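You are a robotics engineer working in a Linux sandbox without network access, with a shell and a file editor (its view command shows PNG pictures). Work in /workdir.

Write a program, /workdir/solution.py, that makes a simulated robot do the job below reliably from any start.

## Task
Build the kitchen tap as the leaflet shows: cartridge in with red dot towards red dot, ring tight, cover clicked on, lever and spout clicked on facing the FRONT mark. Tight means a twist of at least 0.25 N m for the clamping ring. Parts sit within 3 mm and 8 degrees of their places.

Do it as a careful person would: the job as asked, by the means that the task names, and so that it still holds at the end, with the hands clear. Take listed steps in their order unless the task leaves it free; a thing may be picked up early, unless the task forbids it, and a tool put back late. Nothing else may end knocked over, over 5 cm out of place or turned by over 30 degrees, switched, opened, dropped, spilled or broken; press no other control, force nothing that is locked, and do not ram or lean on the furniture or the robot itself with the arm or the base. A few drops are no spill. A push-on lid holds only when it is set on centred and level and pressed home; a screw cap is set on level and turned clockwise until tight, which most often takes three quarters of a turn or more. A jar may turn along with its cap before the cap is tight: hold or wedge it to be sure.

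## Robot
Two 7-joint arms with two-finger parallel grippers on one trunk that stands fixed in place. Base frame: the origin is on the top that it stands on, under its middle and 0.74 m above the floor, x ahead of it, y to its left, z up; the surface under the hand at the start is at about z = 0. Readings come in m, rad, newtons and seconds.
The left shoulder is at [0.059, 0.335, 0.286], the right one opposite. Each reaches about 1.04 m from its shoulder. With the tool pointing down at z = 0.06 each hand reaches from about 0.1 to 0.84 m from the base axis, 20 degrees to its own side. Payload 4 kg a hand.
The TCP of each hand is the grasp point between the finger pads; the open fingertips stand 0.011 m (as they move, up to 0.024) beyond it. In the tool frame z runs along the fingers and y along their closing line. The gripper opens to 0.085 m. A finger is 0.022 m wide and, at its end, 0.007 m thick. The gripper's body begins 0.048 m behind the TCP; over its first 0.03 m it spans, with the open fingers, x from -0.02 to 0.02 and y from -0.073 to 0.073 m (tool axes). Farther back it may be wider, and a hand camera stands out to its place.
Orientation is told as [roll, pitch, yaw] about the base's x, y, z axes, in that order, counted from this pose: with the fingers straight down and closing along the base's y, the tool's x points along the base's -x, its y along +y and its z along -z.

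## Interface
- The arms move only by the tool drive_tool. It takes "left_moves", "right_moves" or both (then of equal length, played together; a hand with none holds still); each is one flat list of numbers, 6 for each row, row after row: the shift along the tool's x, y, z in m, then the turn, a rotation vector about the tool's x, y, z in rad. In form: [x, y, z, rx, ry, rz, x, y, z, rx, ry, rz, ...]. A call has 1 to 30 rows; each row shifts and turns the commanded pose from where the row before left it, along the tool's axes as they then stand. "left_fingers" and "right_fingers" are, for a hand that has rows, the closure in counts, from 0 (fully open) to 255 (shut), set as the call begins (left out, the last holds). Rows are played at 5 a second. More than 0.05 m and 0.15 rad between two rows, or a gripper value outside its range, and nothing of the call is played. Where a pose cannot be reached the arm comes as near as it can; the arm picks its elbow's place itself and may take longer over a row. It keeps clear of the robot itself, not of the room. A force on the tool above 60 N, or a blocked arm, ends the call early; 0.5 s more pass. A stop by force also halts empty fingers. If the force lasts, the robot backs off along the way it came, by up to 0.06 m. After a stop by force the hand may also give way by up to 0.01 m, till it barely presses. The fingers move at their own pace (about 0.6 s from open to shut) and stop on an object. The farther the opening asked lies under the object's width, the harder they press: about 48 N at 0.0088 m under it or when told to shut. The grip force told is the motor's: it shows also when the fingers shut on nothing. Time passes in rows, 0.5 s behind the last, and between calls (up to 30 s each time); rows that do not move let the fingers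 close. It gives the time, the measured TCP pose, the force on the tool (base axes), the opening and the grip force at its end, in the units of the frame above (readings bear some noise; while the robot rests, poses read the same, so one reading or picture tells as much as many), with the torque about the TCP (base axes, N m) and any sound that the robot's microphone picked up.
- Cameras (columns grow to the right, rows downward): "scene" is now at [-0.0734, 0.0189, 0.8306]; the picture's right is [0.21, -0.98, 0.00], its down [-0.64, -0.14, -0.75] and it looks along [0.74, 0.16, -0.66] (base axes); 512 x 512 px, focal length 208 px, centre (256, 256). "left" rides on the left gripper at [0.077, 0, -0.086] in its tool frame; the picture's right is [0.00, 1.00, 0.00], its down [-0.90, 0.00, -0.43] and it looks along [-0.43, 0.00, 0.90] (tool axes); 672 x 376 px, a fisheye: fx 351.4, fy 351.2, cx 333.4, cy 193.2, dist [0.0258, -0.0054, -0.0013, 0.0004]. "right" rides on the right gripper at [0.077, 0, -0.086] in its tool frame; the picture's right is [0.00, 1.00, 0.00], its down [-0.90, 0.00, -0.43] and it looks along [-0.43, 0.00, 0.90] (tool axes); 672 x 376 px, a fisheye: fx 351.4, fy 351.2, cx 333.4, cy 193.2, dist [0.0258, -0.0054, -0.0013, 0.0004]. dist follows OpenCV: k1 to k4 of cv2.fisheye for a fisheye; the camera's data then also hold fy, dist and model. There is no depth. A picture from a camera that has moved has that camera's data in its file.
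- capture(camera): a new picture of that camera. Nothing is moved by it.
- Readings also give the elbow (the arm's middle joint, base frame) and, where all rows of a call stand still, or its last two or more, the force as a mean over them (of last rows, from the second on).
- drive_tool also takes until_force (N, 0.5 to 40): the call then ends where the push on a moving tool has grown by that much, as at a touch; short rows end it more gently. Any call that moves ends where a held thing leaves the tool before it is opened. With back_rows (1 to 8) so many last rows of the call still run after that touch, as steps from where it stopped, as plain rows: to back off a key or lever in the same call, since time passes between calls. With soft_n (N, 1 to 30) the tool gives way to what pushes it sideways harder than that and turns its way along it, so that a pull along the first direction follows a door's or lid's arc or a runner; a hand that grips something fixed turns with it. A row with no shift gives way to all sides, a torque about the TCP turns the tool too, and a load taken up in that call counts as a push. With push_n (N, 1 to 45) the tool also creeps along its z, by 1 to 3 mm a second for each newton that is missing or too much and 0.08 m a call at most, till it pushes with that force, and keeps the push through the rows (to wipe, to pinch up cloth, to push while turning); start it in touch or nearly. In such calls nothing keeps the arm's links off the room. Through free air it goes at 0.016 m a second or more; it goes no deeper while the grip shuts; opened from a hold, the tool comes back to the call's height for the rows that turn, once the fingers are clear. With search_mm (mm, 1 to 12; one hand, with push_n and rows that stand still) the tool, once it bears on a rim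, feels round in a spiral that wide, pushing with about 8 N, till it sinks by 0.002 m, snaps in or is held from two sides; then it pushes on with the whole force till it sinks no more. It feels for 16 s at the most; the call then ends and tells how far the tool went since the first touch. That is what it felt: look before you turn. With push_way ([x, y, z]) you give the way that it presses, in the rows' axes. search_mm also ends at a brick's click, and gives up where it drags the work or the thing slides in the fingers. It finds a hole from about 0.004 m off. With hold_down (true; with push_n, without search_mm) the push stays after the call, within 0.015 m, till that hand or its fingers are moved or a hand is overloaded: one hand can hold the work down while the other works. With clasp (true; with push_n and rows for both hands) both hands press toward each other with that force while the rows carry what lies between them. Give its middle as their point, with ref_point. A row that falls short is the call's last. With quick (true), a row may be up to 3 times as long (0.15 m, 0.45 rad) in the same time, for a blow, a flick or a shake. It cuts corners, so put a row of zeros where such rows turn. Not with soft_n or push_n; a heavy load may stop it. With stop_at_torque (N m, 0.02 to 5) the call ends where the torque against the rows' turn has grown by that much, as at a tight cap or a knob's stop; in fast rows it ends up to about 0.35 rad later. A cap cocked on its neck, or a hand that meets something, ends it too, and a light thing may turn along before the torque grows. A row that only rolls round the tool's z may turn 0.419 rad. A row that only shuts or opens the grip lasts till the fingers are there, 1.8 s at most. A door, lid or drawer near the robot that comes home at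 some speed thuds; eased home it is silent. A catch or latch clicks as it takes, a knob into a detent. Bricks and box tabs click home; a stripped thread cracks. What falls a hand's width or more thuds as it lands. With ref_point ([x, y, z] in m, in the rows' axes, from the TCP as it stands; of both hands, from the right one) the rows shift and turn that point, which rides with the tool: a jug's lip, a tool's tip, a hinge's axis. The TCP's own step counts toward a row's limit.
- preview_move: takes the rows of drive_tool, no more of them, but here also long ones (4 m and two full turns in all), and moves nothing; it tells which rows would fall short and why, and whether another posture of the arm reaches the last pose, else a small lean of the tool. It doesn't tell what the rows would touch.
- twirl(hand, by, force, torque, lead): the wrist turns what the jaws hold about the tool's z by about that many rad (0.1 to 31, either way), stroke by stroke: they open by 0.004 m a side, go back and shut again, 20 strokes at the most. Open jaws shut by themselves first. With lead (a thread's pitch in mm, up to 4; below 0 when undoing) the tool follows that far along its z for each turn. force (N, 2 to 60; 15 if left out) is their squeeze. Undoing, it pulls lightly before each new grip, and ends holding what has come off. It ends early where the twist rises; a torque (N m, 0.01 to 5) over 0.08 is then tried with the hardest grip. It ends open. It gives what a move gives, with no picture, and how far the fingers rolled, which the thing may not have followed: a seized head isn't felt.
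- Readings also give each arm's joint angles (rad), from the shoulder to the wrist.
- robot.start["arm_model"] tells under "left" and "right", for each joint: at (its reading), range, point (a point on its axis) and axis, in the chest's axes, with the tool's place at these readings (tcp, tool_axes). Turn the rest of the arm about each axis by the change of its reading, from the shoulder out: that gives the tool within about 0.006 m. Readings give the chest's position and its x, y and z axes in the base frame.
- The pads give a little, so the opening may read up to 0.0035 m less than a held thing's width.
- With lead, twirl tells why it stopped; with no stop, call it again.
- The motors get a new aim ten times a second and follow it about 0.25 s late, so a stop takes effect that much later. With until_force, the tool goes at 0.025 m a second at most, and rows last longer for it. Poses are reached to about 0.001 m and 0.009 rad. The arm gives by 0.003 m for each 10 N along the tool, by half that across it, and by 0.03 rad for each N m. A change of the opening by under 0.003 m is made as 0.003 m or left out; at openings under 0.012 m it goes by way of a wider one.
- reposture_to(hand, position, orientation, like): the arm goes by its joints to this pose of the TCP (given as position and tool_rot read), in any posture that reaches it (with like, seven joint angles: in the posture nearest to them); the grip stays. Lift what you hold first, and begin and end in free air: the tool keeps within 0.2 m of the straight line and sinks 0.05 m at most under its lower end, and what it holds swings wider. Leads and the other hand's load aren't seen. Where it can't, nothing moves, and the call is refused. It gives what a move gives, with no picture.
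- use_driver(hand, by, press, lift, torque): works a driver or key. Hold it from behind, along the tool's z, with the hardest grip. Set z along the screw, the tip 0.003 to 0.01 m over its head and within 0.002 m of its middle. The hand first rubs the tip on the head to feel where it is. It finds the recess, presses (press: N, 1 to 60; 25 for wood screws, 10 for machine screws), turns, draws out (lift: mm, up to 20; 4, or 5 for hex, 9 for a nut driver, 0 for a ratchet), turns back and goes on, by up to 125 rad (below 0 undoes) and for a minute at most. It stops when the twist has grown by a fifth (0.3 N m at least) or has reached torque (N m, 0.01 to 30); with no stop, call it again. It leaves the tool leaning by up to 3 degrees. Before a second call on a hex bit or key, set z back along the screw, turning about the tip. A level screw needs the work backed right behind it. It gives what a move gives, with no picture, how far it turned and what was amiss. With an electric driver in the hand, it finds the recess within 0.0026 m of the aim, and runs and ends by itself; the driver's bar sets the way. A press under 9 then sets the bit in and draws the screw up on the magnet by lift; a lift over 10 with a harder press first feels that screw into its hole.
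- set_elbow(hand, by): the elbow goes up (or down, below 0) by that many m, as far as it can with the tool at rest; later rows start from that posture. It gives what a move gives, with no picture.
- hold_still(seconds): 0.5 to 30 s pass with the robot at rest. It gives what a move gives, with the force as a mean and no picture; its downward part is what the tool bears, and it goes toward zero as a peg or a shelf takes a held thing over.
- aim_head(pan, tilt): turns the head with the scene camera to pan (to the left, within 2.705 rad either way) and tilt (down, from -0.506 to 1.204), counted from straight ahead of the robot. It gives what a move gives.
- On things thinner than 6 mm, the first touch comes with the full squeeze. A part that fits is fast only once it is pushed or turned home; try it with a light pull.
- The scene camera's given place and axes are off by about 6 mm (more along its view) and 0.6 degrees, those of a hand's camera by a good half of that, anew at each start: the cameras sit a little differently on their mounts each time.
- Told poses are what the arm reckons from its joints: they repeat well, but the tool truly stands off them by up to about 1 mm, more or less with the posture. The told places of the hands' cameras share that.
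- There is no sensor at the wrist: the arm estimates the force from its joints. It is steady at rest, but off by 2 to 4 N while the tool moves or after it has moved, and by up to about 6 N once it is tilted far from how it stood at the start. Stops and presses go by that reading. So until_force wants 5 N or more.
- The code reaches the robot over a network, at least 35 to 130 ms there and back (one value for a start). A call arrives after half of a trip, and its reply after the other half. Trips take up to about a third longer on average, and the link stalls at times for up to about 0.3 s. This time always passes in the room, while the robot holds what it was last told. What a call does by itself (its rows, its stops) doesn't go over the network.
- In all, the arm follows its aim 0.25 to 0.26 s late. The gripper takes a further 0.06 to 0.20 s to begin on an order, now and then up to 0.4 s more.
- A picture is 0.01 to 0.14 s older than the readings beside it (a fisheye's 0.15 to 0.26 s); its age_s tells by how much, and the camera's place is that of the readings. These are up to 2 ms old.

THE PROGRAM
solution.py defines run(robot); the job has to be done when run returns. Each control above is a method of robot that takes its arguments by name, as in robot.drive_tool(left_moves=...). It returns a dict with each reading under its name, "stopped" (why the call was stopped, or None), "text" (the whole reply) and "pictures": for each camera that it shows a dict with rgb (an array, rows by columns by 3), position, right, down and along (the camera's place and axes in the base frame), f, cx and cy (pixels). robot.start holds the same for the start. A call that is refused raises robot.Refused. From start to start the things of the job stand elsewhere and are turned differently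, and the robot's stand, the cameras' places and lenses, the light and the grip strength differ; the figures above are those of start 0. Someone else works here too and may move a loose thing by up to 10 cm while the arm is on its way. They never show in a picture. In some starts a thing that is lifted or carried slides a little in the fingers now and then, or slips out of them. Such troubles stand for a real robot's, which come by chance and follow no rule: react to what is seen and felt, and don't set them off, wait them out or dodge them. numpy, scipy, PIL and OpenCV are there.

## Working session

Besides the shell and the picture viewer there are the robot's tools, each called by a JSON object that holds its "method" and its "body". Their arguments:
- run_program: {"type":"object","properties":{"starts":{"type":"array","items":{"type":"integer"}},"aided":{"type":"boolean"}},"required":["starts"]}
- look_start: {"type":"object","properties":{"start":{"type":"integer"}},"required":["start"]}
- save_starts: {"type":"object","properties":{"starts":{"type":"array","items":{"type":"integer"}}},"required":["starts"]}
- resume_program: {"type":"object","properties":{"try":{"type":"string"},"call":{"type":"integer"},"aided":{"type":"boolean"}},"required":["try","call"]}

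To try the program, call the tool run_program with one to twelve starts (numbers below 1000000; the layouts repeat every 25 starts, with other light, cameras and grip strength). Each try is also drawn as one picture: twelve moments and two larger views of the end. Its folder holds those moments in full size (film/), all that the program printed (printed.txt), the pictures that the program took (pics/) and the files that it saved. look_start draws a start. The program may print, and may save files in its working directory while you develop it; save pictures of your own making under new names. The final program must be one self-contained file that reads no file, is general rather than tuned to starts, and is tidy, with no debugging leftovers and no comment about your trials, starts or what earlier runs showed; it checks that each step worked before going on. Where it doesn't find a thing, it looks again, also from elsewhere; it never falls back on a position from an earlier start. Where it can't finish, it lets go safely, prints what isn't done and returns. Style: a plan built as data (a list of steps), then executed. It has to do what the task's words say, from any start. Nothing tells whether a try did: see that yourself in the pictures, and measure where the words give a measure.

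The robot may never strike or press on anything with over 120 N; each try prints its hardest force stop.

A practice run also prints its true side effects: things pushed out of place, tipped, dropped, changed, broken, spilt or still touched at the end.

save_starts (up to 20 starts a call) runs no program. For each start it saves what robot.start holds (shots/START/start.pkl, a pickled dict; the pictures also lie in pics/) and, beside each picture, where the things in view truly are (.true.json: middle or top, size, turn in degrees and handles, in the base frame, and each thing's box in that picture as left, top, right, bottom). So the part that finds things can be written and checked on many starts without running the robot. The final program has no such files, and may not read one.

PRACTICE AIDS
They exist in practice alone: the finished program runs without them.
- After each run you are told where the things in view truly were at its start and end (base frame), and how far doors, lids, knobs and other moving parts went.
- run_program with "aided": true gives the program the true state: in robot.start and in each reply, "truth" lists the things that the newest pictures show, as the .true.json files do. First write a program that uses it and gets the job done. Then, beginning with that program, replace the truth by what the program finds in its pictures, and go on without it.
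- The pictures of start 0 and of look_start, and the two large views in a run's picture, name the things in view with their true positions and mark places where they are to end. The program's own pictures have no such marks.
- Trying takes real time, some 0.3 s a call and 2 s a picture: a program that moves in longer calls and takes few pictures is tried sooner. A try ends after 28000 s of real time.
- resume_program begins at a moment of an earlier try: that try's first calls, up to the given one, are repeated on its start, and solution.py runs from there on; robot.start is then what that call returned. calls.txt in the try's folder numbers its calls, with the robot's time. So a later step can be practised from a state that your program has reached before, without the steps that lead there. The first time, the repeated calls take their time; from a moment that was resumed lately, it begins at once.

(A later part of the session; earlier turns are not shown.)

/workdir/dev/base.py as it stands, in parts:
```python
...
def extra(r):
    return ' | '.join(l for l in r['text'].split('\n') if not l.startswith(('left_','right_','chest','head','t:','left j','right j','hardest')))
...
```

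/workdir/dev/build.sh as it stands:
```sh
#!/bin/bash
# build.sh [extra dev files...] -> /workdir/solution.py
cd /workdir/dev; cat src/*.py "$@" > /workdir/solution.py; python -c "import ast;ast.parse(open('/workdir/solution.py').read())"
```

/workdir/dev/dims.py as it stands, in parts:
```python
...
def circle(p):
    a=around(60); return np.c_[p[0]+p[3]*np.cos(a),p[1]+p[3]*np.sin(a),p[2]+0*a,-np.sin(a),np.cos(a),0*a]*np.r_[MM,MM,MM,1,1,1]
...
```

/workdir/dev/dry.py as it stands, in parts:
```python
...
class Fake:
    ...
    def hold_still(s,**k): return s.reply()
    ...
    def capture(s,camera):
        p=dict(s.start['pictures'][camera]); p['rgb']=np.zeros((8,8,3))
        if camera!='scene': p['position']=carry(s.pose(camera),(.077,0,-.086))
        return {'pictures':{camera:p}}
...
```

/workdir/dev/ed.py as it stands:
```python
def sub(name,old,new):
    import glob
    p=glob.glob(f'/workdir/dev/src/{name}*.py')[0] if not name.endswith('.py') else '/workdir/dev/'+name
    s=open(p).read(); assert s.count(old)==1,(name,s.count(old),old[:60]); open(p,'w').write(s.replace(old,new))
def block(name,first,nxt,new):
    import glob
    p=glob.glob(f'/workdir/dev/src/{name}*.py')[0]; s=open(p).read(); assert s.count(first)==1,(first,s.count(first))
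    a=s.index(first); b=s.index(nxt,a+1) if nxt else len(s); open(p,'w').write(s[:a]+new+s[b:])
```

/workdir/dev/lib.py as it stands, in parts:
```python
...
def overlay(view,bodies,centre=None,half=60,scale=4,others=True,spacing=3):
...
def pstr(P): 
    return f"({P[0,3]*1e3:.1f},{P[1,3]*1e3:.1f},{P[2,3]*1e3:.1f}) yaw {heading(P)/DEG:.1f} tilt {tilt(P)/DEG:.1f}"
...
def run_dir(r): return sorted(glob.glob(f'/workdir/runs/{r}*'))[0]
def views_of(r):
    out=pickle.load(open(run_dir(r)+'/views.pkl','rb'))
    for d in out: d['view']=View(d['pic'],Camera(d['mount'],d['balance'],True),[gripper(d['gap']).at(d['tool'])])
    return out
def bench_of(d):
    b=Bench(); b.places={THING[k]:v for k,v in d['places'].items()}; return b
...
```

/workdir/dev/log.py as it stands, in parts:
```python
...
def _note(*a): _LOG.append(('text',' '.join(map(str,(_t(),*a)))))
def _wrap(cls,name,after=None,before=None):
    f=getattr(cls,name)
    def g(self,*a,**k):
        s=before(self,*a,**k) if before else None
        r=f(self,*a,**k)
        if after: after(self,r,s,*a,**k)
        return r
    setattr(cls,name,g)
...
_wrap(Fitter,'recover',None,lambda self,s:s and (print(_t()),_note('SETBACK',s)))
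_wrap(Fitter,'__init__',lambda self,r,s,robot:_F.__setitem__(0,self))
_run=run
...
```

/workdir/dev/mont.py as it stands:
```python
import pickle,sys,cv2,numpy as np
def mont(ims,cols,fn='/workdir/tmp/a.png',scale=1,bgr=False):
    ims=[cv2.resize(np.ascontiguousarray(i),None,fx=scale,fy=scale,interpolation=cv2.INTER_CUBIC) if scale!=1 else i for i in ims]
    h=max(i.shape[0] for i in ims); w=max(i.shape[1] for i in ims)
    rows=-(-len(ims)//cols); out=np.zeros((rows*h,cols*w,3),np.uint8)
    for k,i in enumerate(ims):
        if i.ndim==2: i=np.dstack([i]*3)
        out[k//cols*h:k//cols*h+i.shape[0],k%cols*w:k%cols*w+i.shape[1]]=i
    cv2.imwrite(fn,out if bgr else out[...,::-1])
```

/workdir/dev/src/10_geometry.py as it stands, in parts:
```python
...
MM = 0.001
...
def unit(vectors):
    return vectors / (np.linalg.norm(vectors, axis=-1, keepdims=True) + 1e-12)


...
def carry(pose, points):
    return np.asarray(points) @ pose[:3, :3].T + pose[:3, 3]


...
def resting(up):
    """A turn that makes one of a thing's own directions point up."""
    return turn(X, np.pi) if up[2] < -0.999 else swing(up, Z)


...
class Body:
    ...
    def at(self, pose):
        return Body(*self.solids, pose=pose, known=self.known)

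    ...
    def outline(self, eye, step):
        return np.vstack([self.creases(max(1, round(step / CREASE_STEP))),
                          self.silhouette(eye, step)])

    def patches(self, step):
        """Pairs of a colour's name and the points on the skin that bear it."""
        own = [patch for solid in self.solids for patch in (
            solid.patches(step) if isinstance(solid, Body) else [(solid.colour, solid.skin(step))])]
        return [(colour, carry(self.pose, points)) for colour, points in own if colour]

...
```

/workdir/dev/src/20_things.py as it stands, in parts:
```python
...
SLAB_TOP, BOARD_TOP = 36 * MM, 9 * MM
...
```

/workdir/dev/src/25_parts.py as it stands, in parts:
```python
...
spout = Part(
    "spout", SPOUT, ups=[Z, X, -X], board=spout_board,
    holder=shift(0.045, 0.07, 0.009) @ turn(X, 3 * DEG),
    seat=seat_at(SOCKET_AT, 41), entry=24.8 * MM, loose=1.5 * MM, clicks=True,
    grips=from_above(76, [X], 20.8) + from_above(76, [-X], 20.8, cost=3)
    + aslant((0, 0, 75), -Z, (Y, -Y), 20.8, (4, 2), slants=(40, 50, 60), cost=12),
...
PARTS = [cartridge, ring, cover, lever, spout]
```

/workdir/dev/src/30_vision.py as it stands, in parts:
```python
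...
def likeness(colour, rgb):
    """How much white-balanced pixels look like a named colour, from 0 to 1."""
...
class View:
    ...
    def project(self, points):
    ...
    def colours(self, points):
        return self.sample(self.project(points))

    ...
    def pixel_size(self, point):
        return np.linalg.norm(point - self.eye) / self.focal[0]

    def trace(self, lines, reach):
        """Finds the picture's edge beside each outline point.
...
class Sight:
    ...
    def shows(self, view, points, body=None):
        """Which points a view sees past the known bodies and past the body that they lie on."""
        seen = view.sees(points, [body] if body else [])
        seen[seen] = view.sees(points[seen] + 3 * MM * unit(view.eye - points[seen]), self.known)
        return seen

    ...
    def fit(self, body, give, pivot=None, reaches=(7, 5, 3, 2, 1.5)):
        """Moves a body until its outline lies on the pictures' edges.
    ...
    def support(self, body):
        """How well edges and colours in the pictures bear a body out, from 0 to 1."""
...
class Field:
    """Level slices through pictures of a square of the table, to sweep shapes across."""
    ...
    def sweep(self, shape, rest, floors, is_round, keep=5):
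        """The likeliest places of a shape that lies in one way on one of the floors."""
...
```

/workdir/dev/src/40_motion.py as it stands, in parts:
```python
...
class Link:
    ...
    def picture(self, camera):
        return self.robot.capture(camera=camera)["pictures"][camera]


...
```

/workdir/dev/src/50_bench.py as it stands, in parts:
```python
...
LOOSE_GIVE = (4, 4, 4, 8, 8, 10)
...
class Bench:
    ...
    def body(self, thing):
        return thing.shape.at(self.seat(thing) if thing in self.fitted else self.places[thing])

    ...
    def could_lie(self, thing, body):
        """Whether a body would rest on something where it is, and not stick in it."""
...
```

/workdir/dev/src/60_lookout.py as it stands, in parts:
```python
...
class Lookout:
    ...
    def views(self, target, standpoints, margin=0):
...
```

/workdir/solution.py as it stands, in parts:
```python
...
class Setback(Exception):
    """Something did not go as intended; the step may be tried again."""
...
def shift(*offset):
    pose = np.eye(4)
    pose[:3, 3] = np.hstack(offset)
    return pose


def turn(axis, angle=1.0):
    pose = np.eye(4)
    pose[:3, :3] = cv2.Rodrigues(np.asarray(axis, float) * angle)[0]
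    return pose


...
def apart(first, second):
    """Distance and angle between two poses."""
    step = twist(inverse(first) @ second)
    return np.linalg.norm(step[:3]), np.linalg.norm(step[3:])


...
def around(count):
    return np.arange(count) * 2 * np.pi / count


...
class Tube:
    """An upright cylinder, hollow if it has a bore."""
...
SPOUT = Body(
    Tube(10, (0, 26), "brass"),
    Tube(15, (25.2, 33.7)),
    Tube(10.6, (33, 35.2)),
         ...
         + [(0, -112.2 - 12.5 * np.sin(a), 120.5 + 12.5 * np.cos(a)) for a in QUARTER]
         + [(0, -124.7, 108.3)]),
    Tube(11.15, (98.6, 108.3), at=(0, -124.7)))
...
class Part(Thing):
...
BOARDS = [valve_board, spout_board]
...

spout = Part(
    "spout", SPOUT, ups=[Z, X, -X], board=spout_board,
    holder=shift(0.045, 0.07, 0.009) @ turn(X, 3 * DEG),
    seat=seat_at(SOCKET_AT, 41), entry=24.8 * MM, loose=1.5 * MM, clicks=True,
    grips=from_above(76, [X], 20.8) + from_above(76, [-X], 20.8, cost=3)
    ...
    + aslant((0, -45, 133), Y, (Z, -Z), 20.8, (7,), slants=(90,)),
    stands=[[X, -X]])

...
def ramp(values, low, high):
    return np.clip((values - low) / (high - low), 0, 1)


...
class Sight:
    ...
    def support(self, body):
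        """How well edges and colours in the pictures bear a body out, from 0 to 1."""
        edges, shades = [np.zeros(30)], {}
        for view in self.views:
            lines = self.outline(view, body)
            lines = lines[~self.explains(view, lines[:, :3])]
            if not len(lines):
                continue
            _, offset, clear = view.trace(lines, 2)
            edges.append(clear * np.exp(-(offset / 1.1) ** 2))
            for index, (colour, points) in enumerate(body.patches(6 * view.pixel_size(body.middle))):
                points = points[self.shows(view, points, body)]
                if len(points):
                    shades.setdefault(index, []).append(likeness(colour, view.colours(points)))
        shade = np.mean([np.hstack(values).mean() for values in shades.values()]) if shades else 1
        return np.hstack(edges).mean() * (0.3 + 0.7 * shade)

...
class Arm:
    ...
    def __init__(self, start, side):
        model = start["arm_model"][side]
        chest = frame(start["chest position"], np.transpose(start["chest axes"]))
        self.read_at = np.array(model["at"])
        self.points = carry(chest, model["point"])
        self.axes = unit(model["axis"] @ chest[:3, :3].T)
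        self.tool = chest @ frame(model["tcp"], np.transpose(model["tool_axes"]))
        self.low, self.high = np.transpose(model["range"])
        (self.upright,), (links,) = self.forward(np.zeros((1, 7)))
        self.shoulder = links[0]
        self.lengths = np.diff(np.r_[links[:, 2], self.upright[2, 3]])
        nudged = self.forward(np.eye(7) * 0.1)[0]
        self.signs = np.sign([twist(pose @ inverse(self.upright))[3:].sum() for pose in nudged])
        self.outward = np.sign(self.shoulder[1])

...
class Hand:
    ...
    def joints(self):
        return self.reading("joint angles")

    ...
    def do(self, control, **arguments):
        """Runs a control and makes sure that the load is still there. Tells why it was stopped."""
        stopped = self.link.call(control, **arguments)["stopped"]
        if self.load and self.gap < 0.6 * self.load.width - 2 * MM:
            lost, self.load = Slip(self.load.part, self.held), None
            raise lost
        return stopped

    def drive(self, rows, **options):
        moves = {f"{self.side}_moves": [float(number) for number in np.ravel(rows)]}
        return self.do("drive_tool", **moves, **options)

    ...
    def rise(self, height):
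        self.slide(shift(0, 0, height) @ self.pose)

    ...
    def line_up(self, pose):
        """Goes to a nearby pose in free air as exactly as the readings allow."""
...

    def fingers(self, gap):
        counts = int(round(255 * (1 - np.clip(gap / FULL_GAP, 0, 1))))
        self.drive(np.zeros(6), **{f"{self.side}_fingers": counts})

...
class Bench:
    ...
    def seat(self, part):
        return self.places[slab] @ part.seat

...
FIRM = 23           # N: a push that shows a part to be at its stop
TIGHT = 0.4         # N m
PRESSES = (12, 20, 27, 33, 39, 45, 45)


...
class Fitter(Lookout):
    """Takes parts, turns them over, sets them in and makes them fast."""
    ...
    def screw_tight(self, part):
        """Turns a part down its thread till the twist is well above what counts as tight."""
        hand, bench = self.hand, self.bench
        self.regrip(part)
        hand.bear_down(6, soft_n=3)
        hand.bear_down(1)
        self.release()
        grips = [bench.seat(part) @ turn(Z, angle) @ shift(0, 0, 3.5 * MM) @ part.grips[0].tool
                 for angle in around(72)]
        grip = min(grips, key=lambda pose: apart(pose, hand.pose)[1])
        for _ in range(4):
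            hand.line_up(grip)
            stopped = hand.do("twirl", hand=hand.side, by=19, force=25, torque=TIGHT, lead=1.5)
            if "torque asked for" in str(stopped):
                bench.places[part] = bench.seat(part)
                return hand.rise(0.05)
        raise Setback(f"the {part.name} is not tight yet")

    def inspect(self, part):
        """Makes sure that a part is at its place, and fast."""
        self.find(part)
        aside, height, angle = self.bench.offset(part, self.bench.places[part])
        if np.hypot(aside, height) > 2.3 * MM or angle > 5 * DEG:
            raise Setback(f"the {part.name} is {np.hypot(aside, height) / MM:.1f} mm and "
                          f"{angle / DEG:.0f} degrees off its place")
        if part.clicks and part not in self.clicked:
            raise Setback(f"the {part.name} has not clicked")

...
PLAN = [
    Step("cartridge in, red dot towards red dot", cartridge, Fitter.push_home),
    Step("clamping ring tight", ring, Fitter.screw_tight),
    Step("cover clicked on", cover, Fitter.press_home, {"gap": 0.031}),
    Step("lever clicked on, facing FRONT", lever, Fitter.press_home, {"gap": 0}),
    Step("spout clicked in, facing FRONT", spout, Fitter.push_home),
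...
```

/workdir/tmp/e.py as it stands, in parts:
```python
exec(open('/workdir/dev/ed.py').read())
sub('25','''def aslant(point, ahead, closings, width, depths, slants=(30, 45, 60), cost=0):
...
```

View /workdir/tmp/a.png

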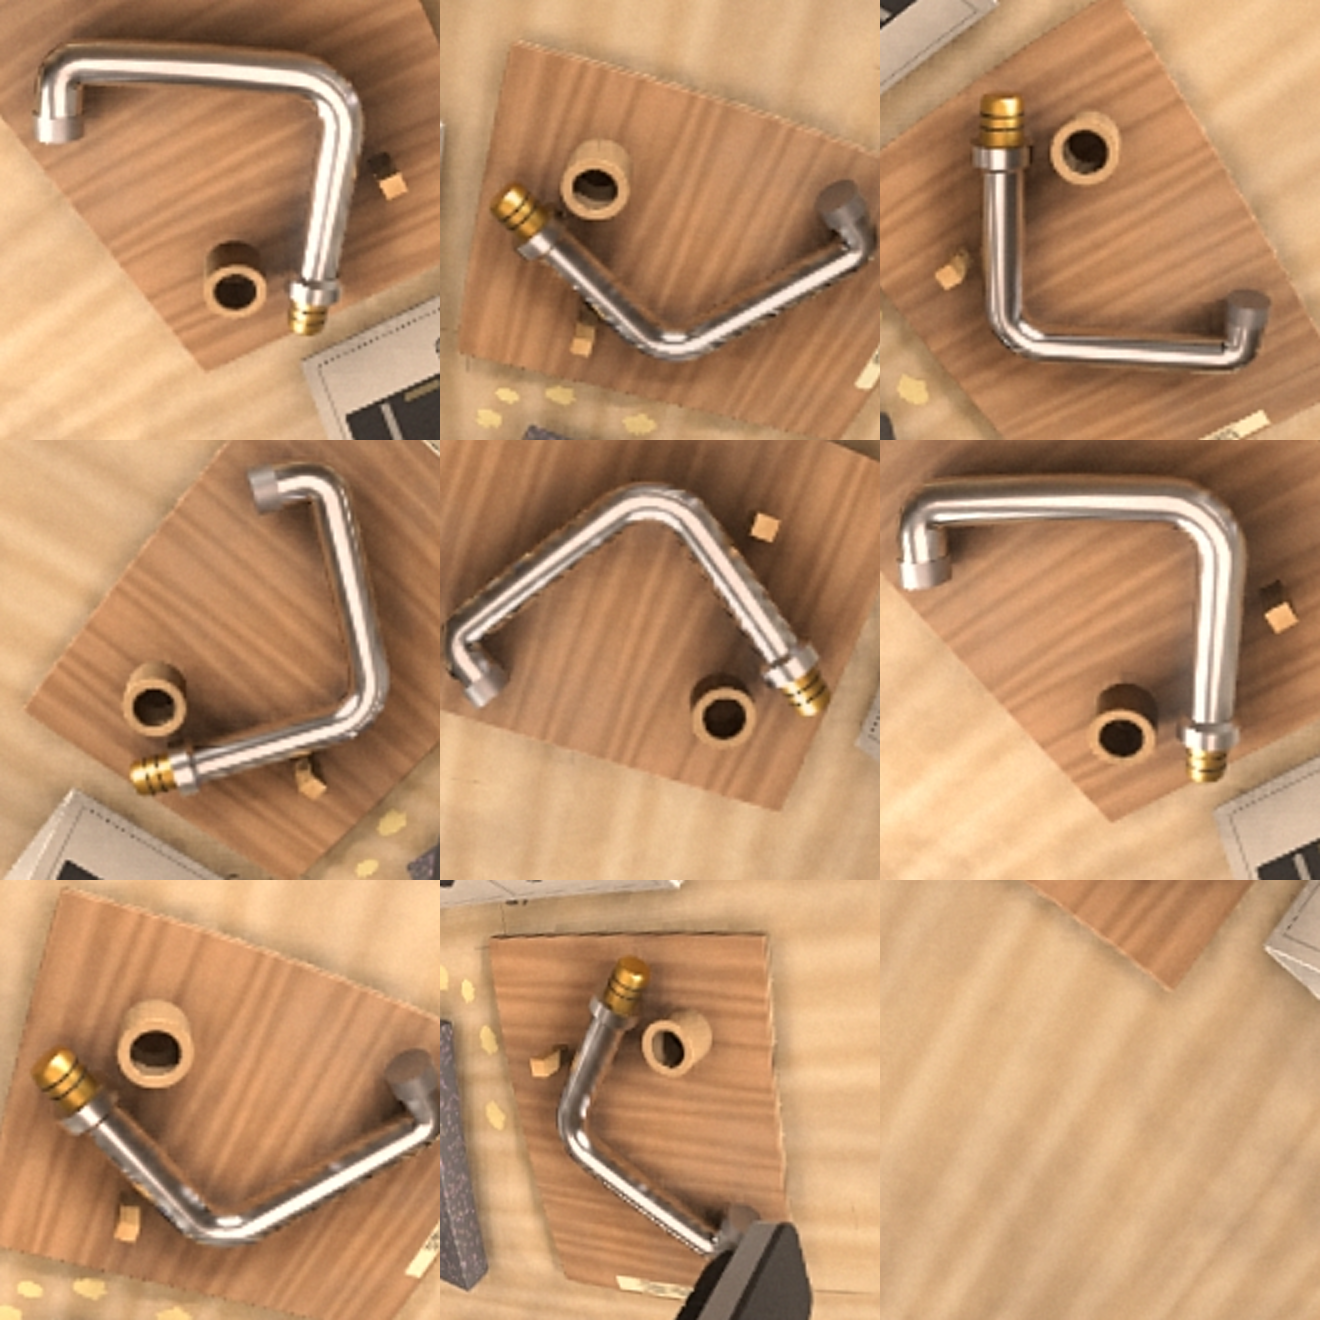

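```bash
cd /workdir; cat > tmp/v.py <<'E'
exec(open('/workdir/dev/lib.py').read())
V=views_of('022_start51'); ims=[]
D=[d for d in V if d['call'] in (408,411,414)]; views=[d['view'] for d in D]; b=bench_of(D[0]); b.places.pop(spout,None)
for t in PARTS[:4]: print(t.name,pstr(b.places[t]))
sight=b.sight(views,spout); centre=np.array([.625,.235,.02])
F=Field(sight,centre,.24,2.5*MM)
for up in (X,-X):
    for s in F.sweep(spout.shape,resting(up),spout.floors,False):
        f=sight.fit(s,LOOSE_GIVE); print(up,pstr(s.pose),'->',pstr(f.pose),f'{sight.support(f):.2f}',b.could_lie(spout,f))
        if len(ims)<3 or up[0]<0 and len(ims)<6: ims.append(overlay(views[0],[s,f],centre,half=110,scale=2,others=False))
mont(ims,3)
E
python tmp/v.py
```

```text
cartridge (505.9,-18.0,53.5) yaw -58.3 tilt 0.3
clamping ring (506.0,-17.8,85.5) yaw -58.3 tilt 0.3
cover (506.0,-17.8,85.5) yaw -58.3 tilt 0.3
lever (506.0,-17.7,108.5) yaw -58.3 tilt 0.3
[1. 0. 0.] (571.1,288.6,23.9) yaw 97.2 tilt 90.0 -> (569.6,292.2,26.2) yaw 96.8 tilt 93.0 0.21 True
[1. 0. 0.] (578.9,284.8,23.9) yaw 39.8 tilt 90.0 -> (578.6,285.2,20.9) yaw 42.4 tilt 85.2 0.14 True
[1. 0. 0.] (832.5,42.4,14.9) yaw -49.4 tilt 90.0 -> (831.7,42.0,19.6) yaw -48.8 tilt 95.3 0.08 True
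[1. 0. 0.] (663.7,69.8,14.9) yaw -138.6 tilt 90.0 -> (664.6,70.0,8.1) yaw -133.3 tilt 91.3 0.06 False
[1. 0. 0.] (687.0,313.8,14.9) yaw 14.3 tilt 90.0 -> (686.9,312.9,12.1) yaw 13.9 tilt 89.4 0.06 False
[-1. -0. -0.] (715.5,172.9,15.0) yaw -173.6 tilt 90.0 -> (715.9,172.2,4.7) yaw -179.4 tilt 89.4 0.09 False
[-1. -0. -0.] (570.7,289.7,24.0) yaw -84.4 tilt 90.0 -> (568.8,291.1,23.7) yaw -83.5 tilt 90.4 0.14 True
[-1. -0. -0.] (723.9,283.6,15.0) yaw -97.2 tilt 90.0 -> (723.6,282.7,22.3) yaw -100.5 tilt 95.6 0.06 True
[-1. -0. -0.] (543.4,113.8,15.0) yaw 132.2 tilt 90.0 -> (547.2,116.5,24.9) yaw 140.0 tilt 95.6 0.08 True
[-1. -0. -0.] (730.4,135.0,15.0) yaw -132.2 tilt 90.0 -> (730.6,137.7,13.9) yaw -132.5 tilt 88.8 0.05 True
```

View /workdir/tmp/a.png

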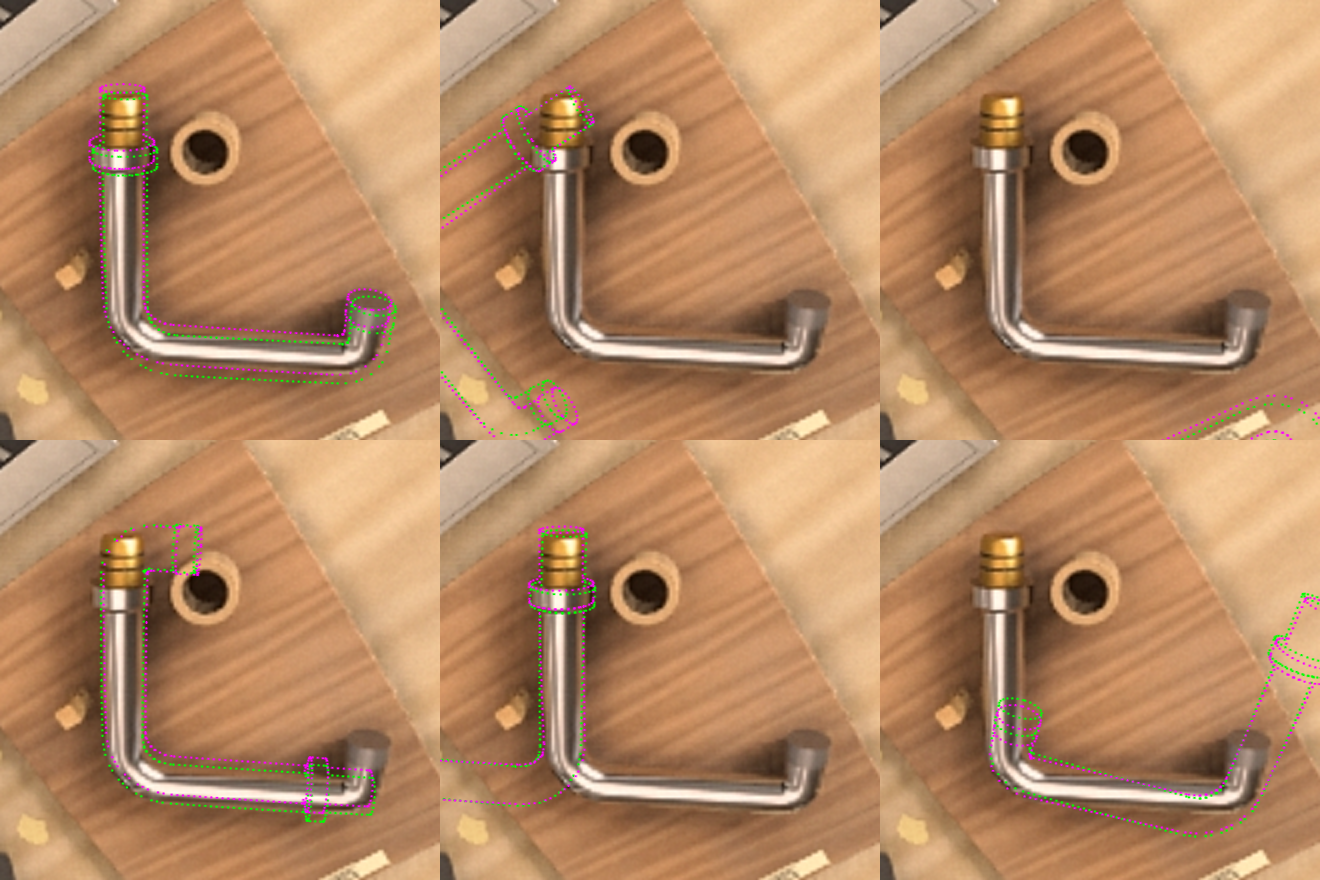

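```bash
cd /workdir; cat >> dev/lib.py <<'E'
def scored(sight,view,body,centre=None,half=110,scale=3):
    centre=body.middle if centre is None else centre
    im=np.asarray(view.picture['rgb']); u=view.project(np.asarray(centre,float)); x0=int(np.clip(u[0]-half,0,im.shape[1]-2*half)); y0=int(np.clip(u[1]-half,0,im.shape[0]-2*half))
    out=cv2.resize(np.ascontiguousarray(im[y0:y0+2*half,x0:x0+2*half]),None,fx=scale,fy=scale,interpolation=cv2.INTER_CUBIC)
    L=sight.outline(view,body)
    if len(L):
        _,o,c=view.trace(L,2); s=c*np.exp(-(o/1.1)**2)
        for p,v in zip(view.project(L[:,:3]),s): cv2.circle(out,(int(((p[0]-x0+.5)*scale-.5)*16),int(((p[1]-y0+.5)*scale-.5)*16)),20,(0,255,0) if v>.35 else (0,0,255),-1,cv2.LINE_AA,4)
    return out
E
cat > tmp/v.py <<'E'
exec(open('/workdir/dev/lib.py').read())
V=views_of('022_start51'); ims=[]
D=[d for d in V if d['call'] in (402,405,408,411,414,423,426)]; views=[d['view'] for d in D]; b=bench_of(D[0]); b.places.pop(spout,None)
sight=b.sight(views,spout); centre=np.array([.625,.235,.02])
s=Field(b.sight(views[2:5],spout),centre,.1,2.5*MM).sweep(spout.shape,resting(unit(np.array([1,.005,-.05]))),[BOARD_TOP],False)[0]
f=sight.fit(s,(3,3,.3,.3,.3,3)); print(pstr(f.pose),sight.support(f)); pickle.dump(f.pose,open('tmp/lying_spout.pkl','wb'))
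for v in views[:6]: ims.append(scored(sight,v,f,scale=2)); print(f'{b.sight([v],spout).support(f):.2f}')
mont(ims,3)
E
python tmp/v.py
```

```text
(569.4,292.5,26.1) yaw 96.5 tilt 92.7 0.21352781017401656
0.15
0.21
0.24
0.21
0.15
0.16
```

View /workdir/tmp/a.png

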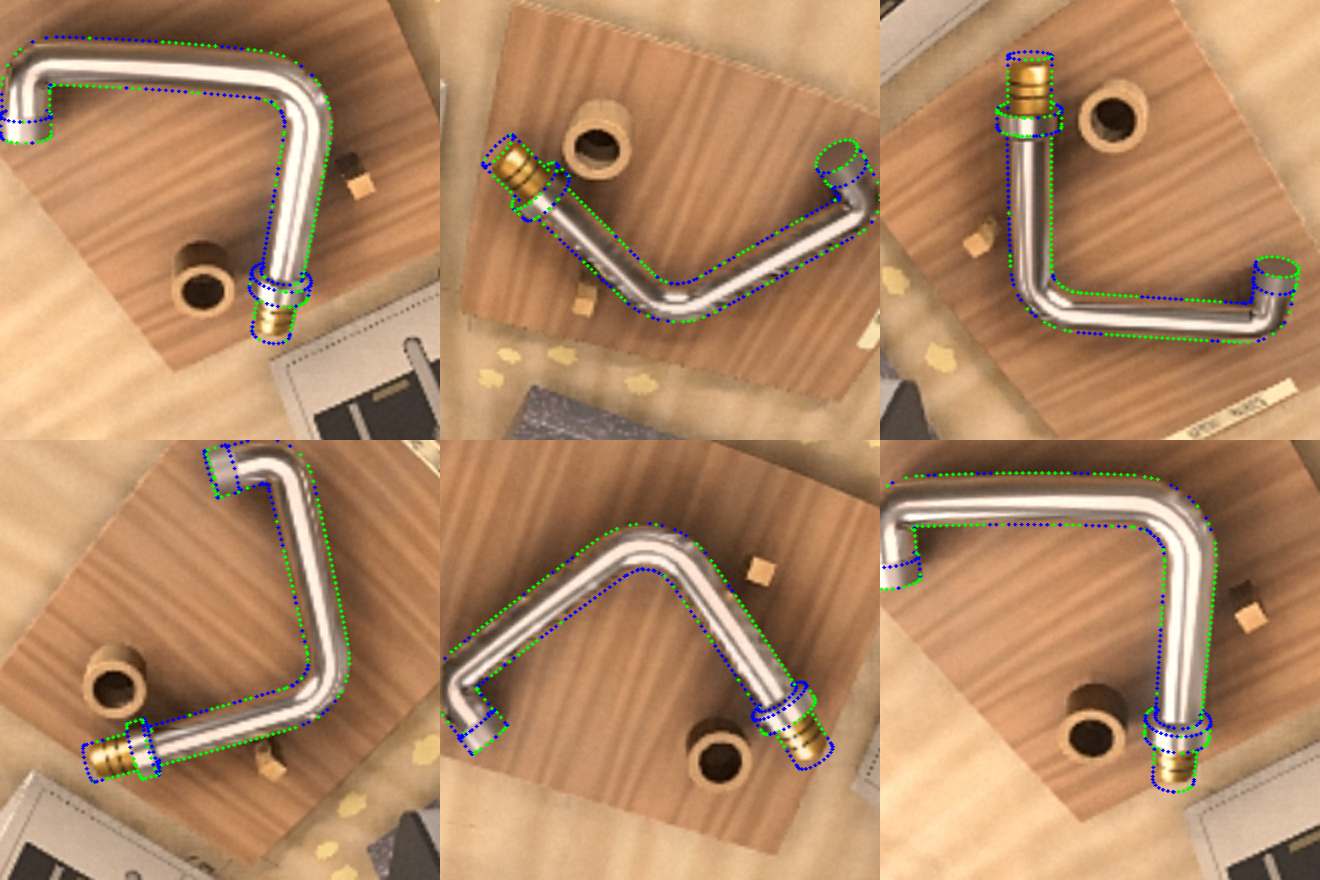

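```bash
cd /workdir; cat dev/tune.py | head -40; cat > tmp/v.py <<'E'
exec(open('/workdir/dev/lib.py').read())
V=views_of('022_start51'); ims=[]
D=[d for d in V if d['call'] in (402,405,408,411,414,423,426)]; views=[d['view'] for d in D]; b=bench_of(D[0]); b.places.pop(spout,None)
sight=b.sight(views,spout); f=spout.shape.at(pickle.load(open('tmp/lying_spout.pkl','rb')))
for v in views[:6]:
    L=sight.outline(v,f); _,o,c=v.trace(L,2)
    P=f.patches(6*v.pixel_size(f.middle))[0][1]; P=P[sight.shows(v,P,f)]
    print(f'{np.mean(c*np.exp(-(o/1.1)**2)):.2f}',len(P),likeness('brass',v.colours(P)).round(1),v.camera.balance)
    ims.append(overlay(v,[f],carry(f.pose,(0,0,.02)),half=36,scale=6))
mont(ims,3)
E
python tmp/v.py
```

```text
exec(open('/workdir/dev/lib.py').read())
def fine(sight,body):
    E=[]
    for v in sight.views:
        L=sight.outline(v,body,2)
        if len(L)<5: continue
        _,o,c=v.trace(L,2); E.append((c*np.exp(-(o/.9)**2)).mean())
    return np.mean(E)
def tune(make,p,sets,names,steps=(.3,.15,.07),fixed=()):
    p=dict(p); poses=[P for _,P,_ in sets]
    def score(p): B=make(**p); return np.mean([fine(s,B.at(P)) for (s,_,_),P in zip(sets,poses)])
    for st in steps:
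        B=make(**p); poses=[s.fit(B.at(P),g,reaches=(3,2,1.5)).pose for (s,_,g),P in zip(sets,poses)]
        best=score(p)
        for k in p:
            if k in fixed: continue
            for sg in(1,-1):
                for _ in range(4):
                    q=dict(p); q[k]+=sg*st; sc=score(q)
                    if sc>best: best,p=sc,q
                    else: break
        print(st,round(best,3),{k:round(v,2) for k,v in p.items()})
    return p,poses
0.37 24 [0.  0.  0.  0.  0.  0.  1.  0.5 0.  0.  0.4 0.  0.7 0.7 0.  0.  0.3 0.  1.  0.9 0.  0.  0.  0. ] [0.89 1.01 1.13]
0.40 33 [1.  0.  0.  1.  0.  0.8 0.2 0.7 0.9 0.2 1.  0.2 0.4 1.  1.  1.  0.4 1.  1.  1.  0.  0.  0.  0.  0.  0.  0.1 0.  0.  0.  0.  0.  0.2] [0.89 1.01 1.13]
0.47 38 [1.  1.  0.  0.  0.4 0.  0.9 1.  0.  0.5 0.8 0.  0.8 1.  0.1 0.5 0.7 0.4 1.  1.  0.5 0.6 1.  1.  0.  0.  0.  0.  0.  0.  0.  0.  0.  0.  0.  0.  0.  0. ] [0.89 1.01 1.13]
0.43 20 [0.  0.  0.  0.  0.  1.  0.1 0.1 1.  0.  1.  0.4 0.1 1.  0.  1.  0.5 0.1 1.  0. ] [0.89 1.01 1.13]
0.34 27 [0.  0.  0.  0.  0.  0.  0.3 1.  0.4 0.  0.3 0.  0.7 1.  0.4 0.  0.3 0.  1.  1.  0.5 0.  0.1 0.  0.  0.  0. ] [0.89 1.01 1.13]
0.41 27 [0.  0.  0.  0.  0.  0.  0.  0.8 1.  0.  0.  0.  0.2 0.  0.4 0.6 0.  0.  0.  0.  0.  0.9 1.  0.5 0.  0.  0. ] [0.89 1.01 1.13]
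```

View /workdir/tmp/a.png

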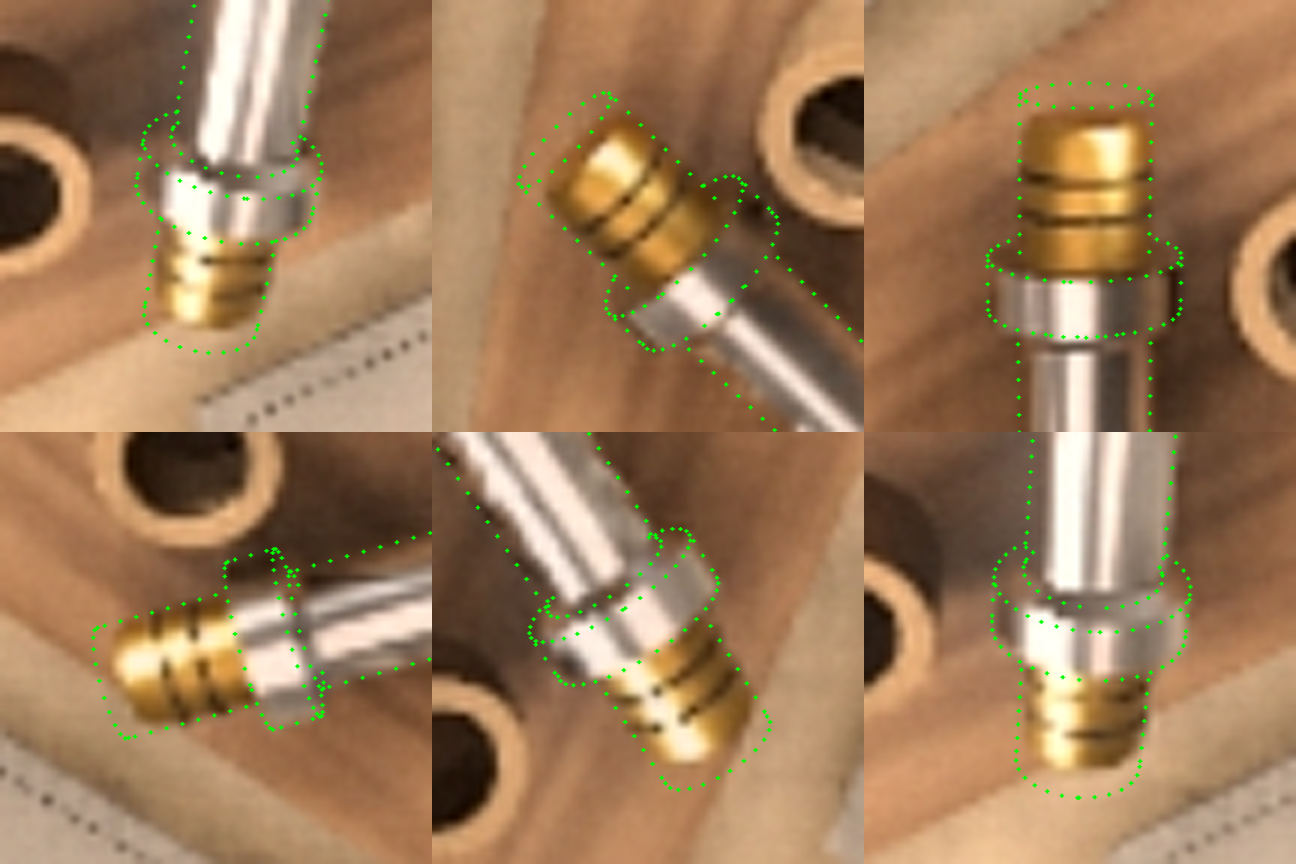

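```bash
cd /workdir; python - <<'E'
exec(open('/workdir/dev/ed.py').read())
sub('20','''    Tube(10, (0, 26), "brass"),
''','''    Tube(8.8, (2.2, 4.5)),
    Tube(9.9, (4, 26), "brass"),
''')
sub('20','''         + [(0, -124.7, 108.3)]),''','''         + [(0, -124.7, 108.3)], "grey"),''')
sub('25','''ups=[Z, X, -X], board=spout_board,''','''ups=[Z, *SPOUT_SIDES], board=spout_board,''')
sub('25','''spout = Part(''','''SPOUT_SIDES = [unit(side - 0.05 * Z) for side in (X, -X)]
spout = Part(''')
sub('25','''stands=[[X, -X]])''','''stands=[SPOUT_SIDES])''')
sub('25','entry=24.8 * MM, loose=1.5','entry=23 * MM, loose=1.5')
sub('30','''        shade = np.mean([np.hstack(values).mean() for values in shades.values()]) if shades else 1
        return np.hstack(edges).mean() * (0.3 + 0.7 * shade)''','''        shades = [np.hstack(values) for values in shades.values()] or [np.ones(1)]
        shade = np.average([each.mean() for each in shades], weights=[len(each) ** 0.5 for each in shades])
        return np.hstack(edges).mean() * (0.3 + 0.7 * ramp(shade, 0.1, 0.6))''')
sub('40','''    def fingers(self, gap):''','''    def roll_to(self, angle):
        """Rolls the tool about its own axis till the wrist's last joint stands at an angle."""
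        roll = (angle - self.joints[6]) * self.arm.roll_sign
        count = int(abs(roll) / 0.3) + 1
        self.drive([np.r_[0, 0, 0, roll / count * Z]] * count)

    def fingers(self, gap):''')
sub('40','''        self.outward = np''','''        self.roll_sign = np.sign(self.axes[6] @ self.tool[:3, 2])
        self.outward = np''')
block('70','''        grips = [bench.seat(part) @ turn(Z, angle)''','''    def inspect(''','''        grips = [bench.seat(part) @ turn(Z, angle) @ shift(0, 0, 3.5 * MM) @ part.grips[0].tool
                 for angle in around(180)]
        for _ in range(16):
            hand.roll_to(-STROKE / 2 * hand.arm.roll_sign)
            hand.line_up(min(grips, key=lambda pose: apart(pose, hand.pose)[1]))
            stopped = hand.do("twirl", hand=hand.side, by=STROKE, force=25, torque=TIGHT, lead=1.5)
            if stopped:
                break
        if "torque asked for" not in str(stopped):
            raise Setback(f"the {part.name} is not tight yet ({stopped})")
        bench.places[part] = bench.seat(part)
        hand.rise(0.05)

''')
sub('70','''TIGHT = 0.4         # N m
''','''TIGHT = 0.4         # N m
STROKE = 2.8        # a turn that stays in the middle of the wrist's range
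''')
sub('log.py','''_wrap(Fitter,'__init__\'''','''_wrap(Hand,'roll_to',lambda self,r,s,a:_note('  roll',s.round(2),'->',self.joints.round(2)),lambda self,a:self.joints)
_wrap(Fitter,'__init__\'''')
E
cat > dev/mkresume.py <<'E'
# mkresume.py run call first_step [extra.py]: builds solution.py that carries on from a logged state
exec(open('/workdir/dev/lib.py').read())
import base64,os
r,call,k=sys.argv[1],int(sys.argv[2]),int(sys.argv[3])
V=[d for d in pickle.load(open(run_dir(r)+'/views.pkl','rb')) if d['call']<=call]
A=pickle.load(open(run_dir(r)+'/views.pkl','rb'))
cams={d['side']:(d['mount'].tolist(),d['balance'].tolist()) for d in A}
nxt=[d for d in A if d['call']>call][:1] or V[-1:]
places={**{k:v.tolist() for k,v in V[-1]['places'].items()}}
am=pickle.load(open('/workdir/shots/0/start.pkl','rb'))['arm_model']
st=dict(cams=cams,places=places,side=V[-1]['side'],am=json.loads(json.dumps(am,default=lambda a:np.asarray(a).tolist())),k=k)
open('/workdir/dev/_resume.py','w').write(f'''
_S={st!r}
def _stock(self):
    T={{t.name:t for t in PARTS+[slab,leaflet]+BOARDS}}
    self.bench.places={{T[k]:np.array(v) for k,v in _S['places'].items()}}
    for p in PARTS[:_S['k']]: self.bench.fitted.append(p); self.bench.places[p]=self.bench.seat(p)
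    for h in self.hands:
        h.camera.mount=np.array(_S['cams'][h.side][0]); h.camera.balance=np.float32(_S['cams'][h.side][1]); h.camera.calibrated=True
        if h.side==_S['side']: self.hand=h
Fitter.take_stock=_stock
del PLAN[:_S['k']]
del PLAN[{int(os.environ.get("STEPS",5))}:]
_run2=run
class _R:
    def __init__(s,robot):
        s.robot=robot; r=robot.hold_still(seconds=.5)
        s.start=dict(r,arm_model=_S['am'],pictures={{c:robot.capture(camera=c)['pictures'][c] for c in('left','right')}})
    def __getattr__(s,n): return getattr(s.robot,n)
def run(robot): _run2(_R(robot))
''')
os.system('/workdir/dev/build.sh log.py _resume.py '+' '.join(sys.argv[4:]))
E
python dev/mkresume.py 022_start52 416 4
```

```text
(no output)
```

{"method": "resume_program", "body": {"try": "022_start52", "call": 416, "aided": true}}

```text
start 52: the program ran to its end; ended at 1020 s after 73 calls; force stops 0; side effects: none; picture: runs/027_start52/film.png
truly, at the start (base frame, m): tap slab middle [0.492, -0.009, 0.047], turned 36.0 degrees; tap cartridge middle [0.277, -0.248, 0.052], turned 41.0 degrees; clamping ring middle [0.34, -0.193, 0.016], turned 41.0 degrees; tap cover middle [0.254, -0.143, 0.018], turned 61.0 degrees; tap lever middle [0.615, 0.189, 0.029], turned 50.0 degrees; tap spout middle [0.681, 0.251, 0.08], turned 50.0 degrees; tap leaflet middle [0.315, 0.225, 0.133], turned 44.0 degrees; spout parts board middle [0.656, 0.213, 0.018], turned 50.0 degrees; valve parts board middle [0.272, -0.179, 0.009], turned 41.0 degrees
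truly, at the end (base frame, m): tap slab middle [0.519, -0.001, 0.047], turned 23.0 degrees; tap cover middle [0.559, 0.038, 0.095], turned 25.0 degrees; tap lever middle [0.574, 0.003, 0.121], turned 24.0 degrees; tap spout middle [0.492, -0.058, 0.116], turned 24.0 degrees; tap leaflet middle [0.315, 0.225, 0.133], turned 44.0 degrees
Done: spout clicked in, facing FRONT
[1020s c70] cpu 17s
```

```bash
cd /workdir; cat runs/027_start52/log.txt | cut -c1-200; dev/build.sh log.py
```

```text
[901s c6] cand spout 5.6s 0.35 (630.9,292.4,9.2) y50.1 t2.8
[930s c22] took spout left gap 20.8 lean 3 hover-fit [-0.8 0.3 -0.1 0.1 0.3 -0.1] 12 holds
[940s c28] hold [-0.1 0.3 0.0 0.0 -0.0 0.0] support 0.48
[940s c28]   seat [-0.3 0.2 -0.4 0.0 -0.0 0.0] h 60.2
[952s c39] hold [0.1 0.2 0.0 -0.0 -0.0 0.0] support 0.53
[952s c39]   seat [0.2 0.2 0.1 -0.0 -0.0 0.0] h 27.0
[967s c50]   bear 2 [-1.3 -1.  -0.4] [0.1 0.6 2.4 0.2 -0.2 0.0]
[968s c52] hold [-0.1 0.1 0.1 -0.0 0.0 0.0] support 0.52
[968s c52] entered spout [0.2 0.5 2.4 0.2 -0.2 0.0] [-1.4 -1.  -0.5]
[971s c53]   bear 12 soft_n [-2.9  0.2  9.6] [0.7 -0.2 2.2 0.2 -0.2 0.0]
[973s c54]   bear 20 soft_n [-4.   0.9 17.7] [0.8 -1.0 2.2 0.0 -0.1 -0.1]
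[975s c55]   bear 27 soft_n [-4.6  1.  25. ] [0.6 -2.1 2.0 -0.3 -0.2 -0.1]
[977s c56]   bear 33 soft_n [-3.9 -0.4 29.9] [0.6 -3.8 1.6 -0.8 -0.4 -0.2]
[979s c57]   ! drive_tool None ['heard: snap']
[979s c57]   bear 39 soft_n [-3.2  0.2 36. ] [0.6 -2.5 -0.7 -1.1 -0.2 -0.1]
[982s c58]   bear 1 [ 6.6 -6.4  0. ] [0.6 -2.2 -0.7 -0.9 -0.2 -0.1]
[1007s c67] cand spout 6.9s 0.53 (467.4,-2.0,40.8) y23.8 t0.4 0.25 (485.9,4.1,46.9) y15.0 t87.0
[1007s c67] seen spout [0.3 -0.3 -0.3 0.1 -0.5 0.3]
```

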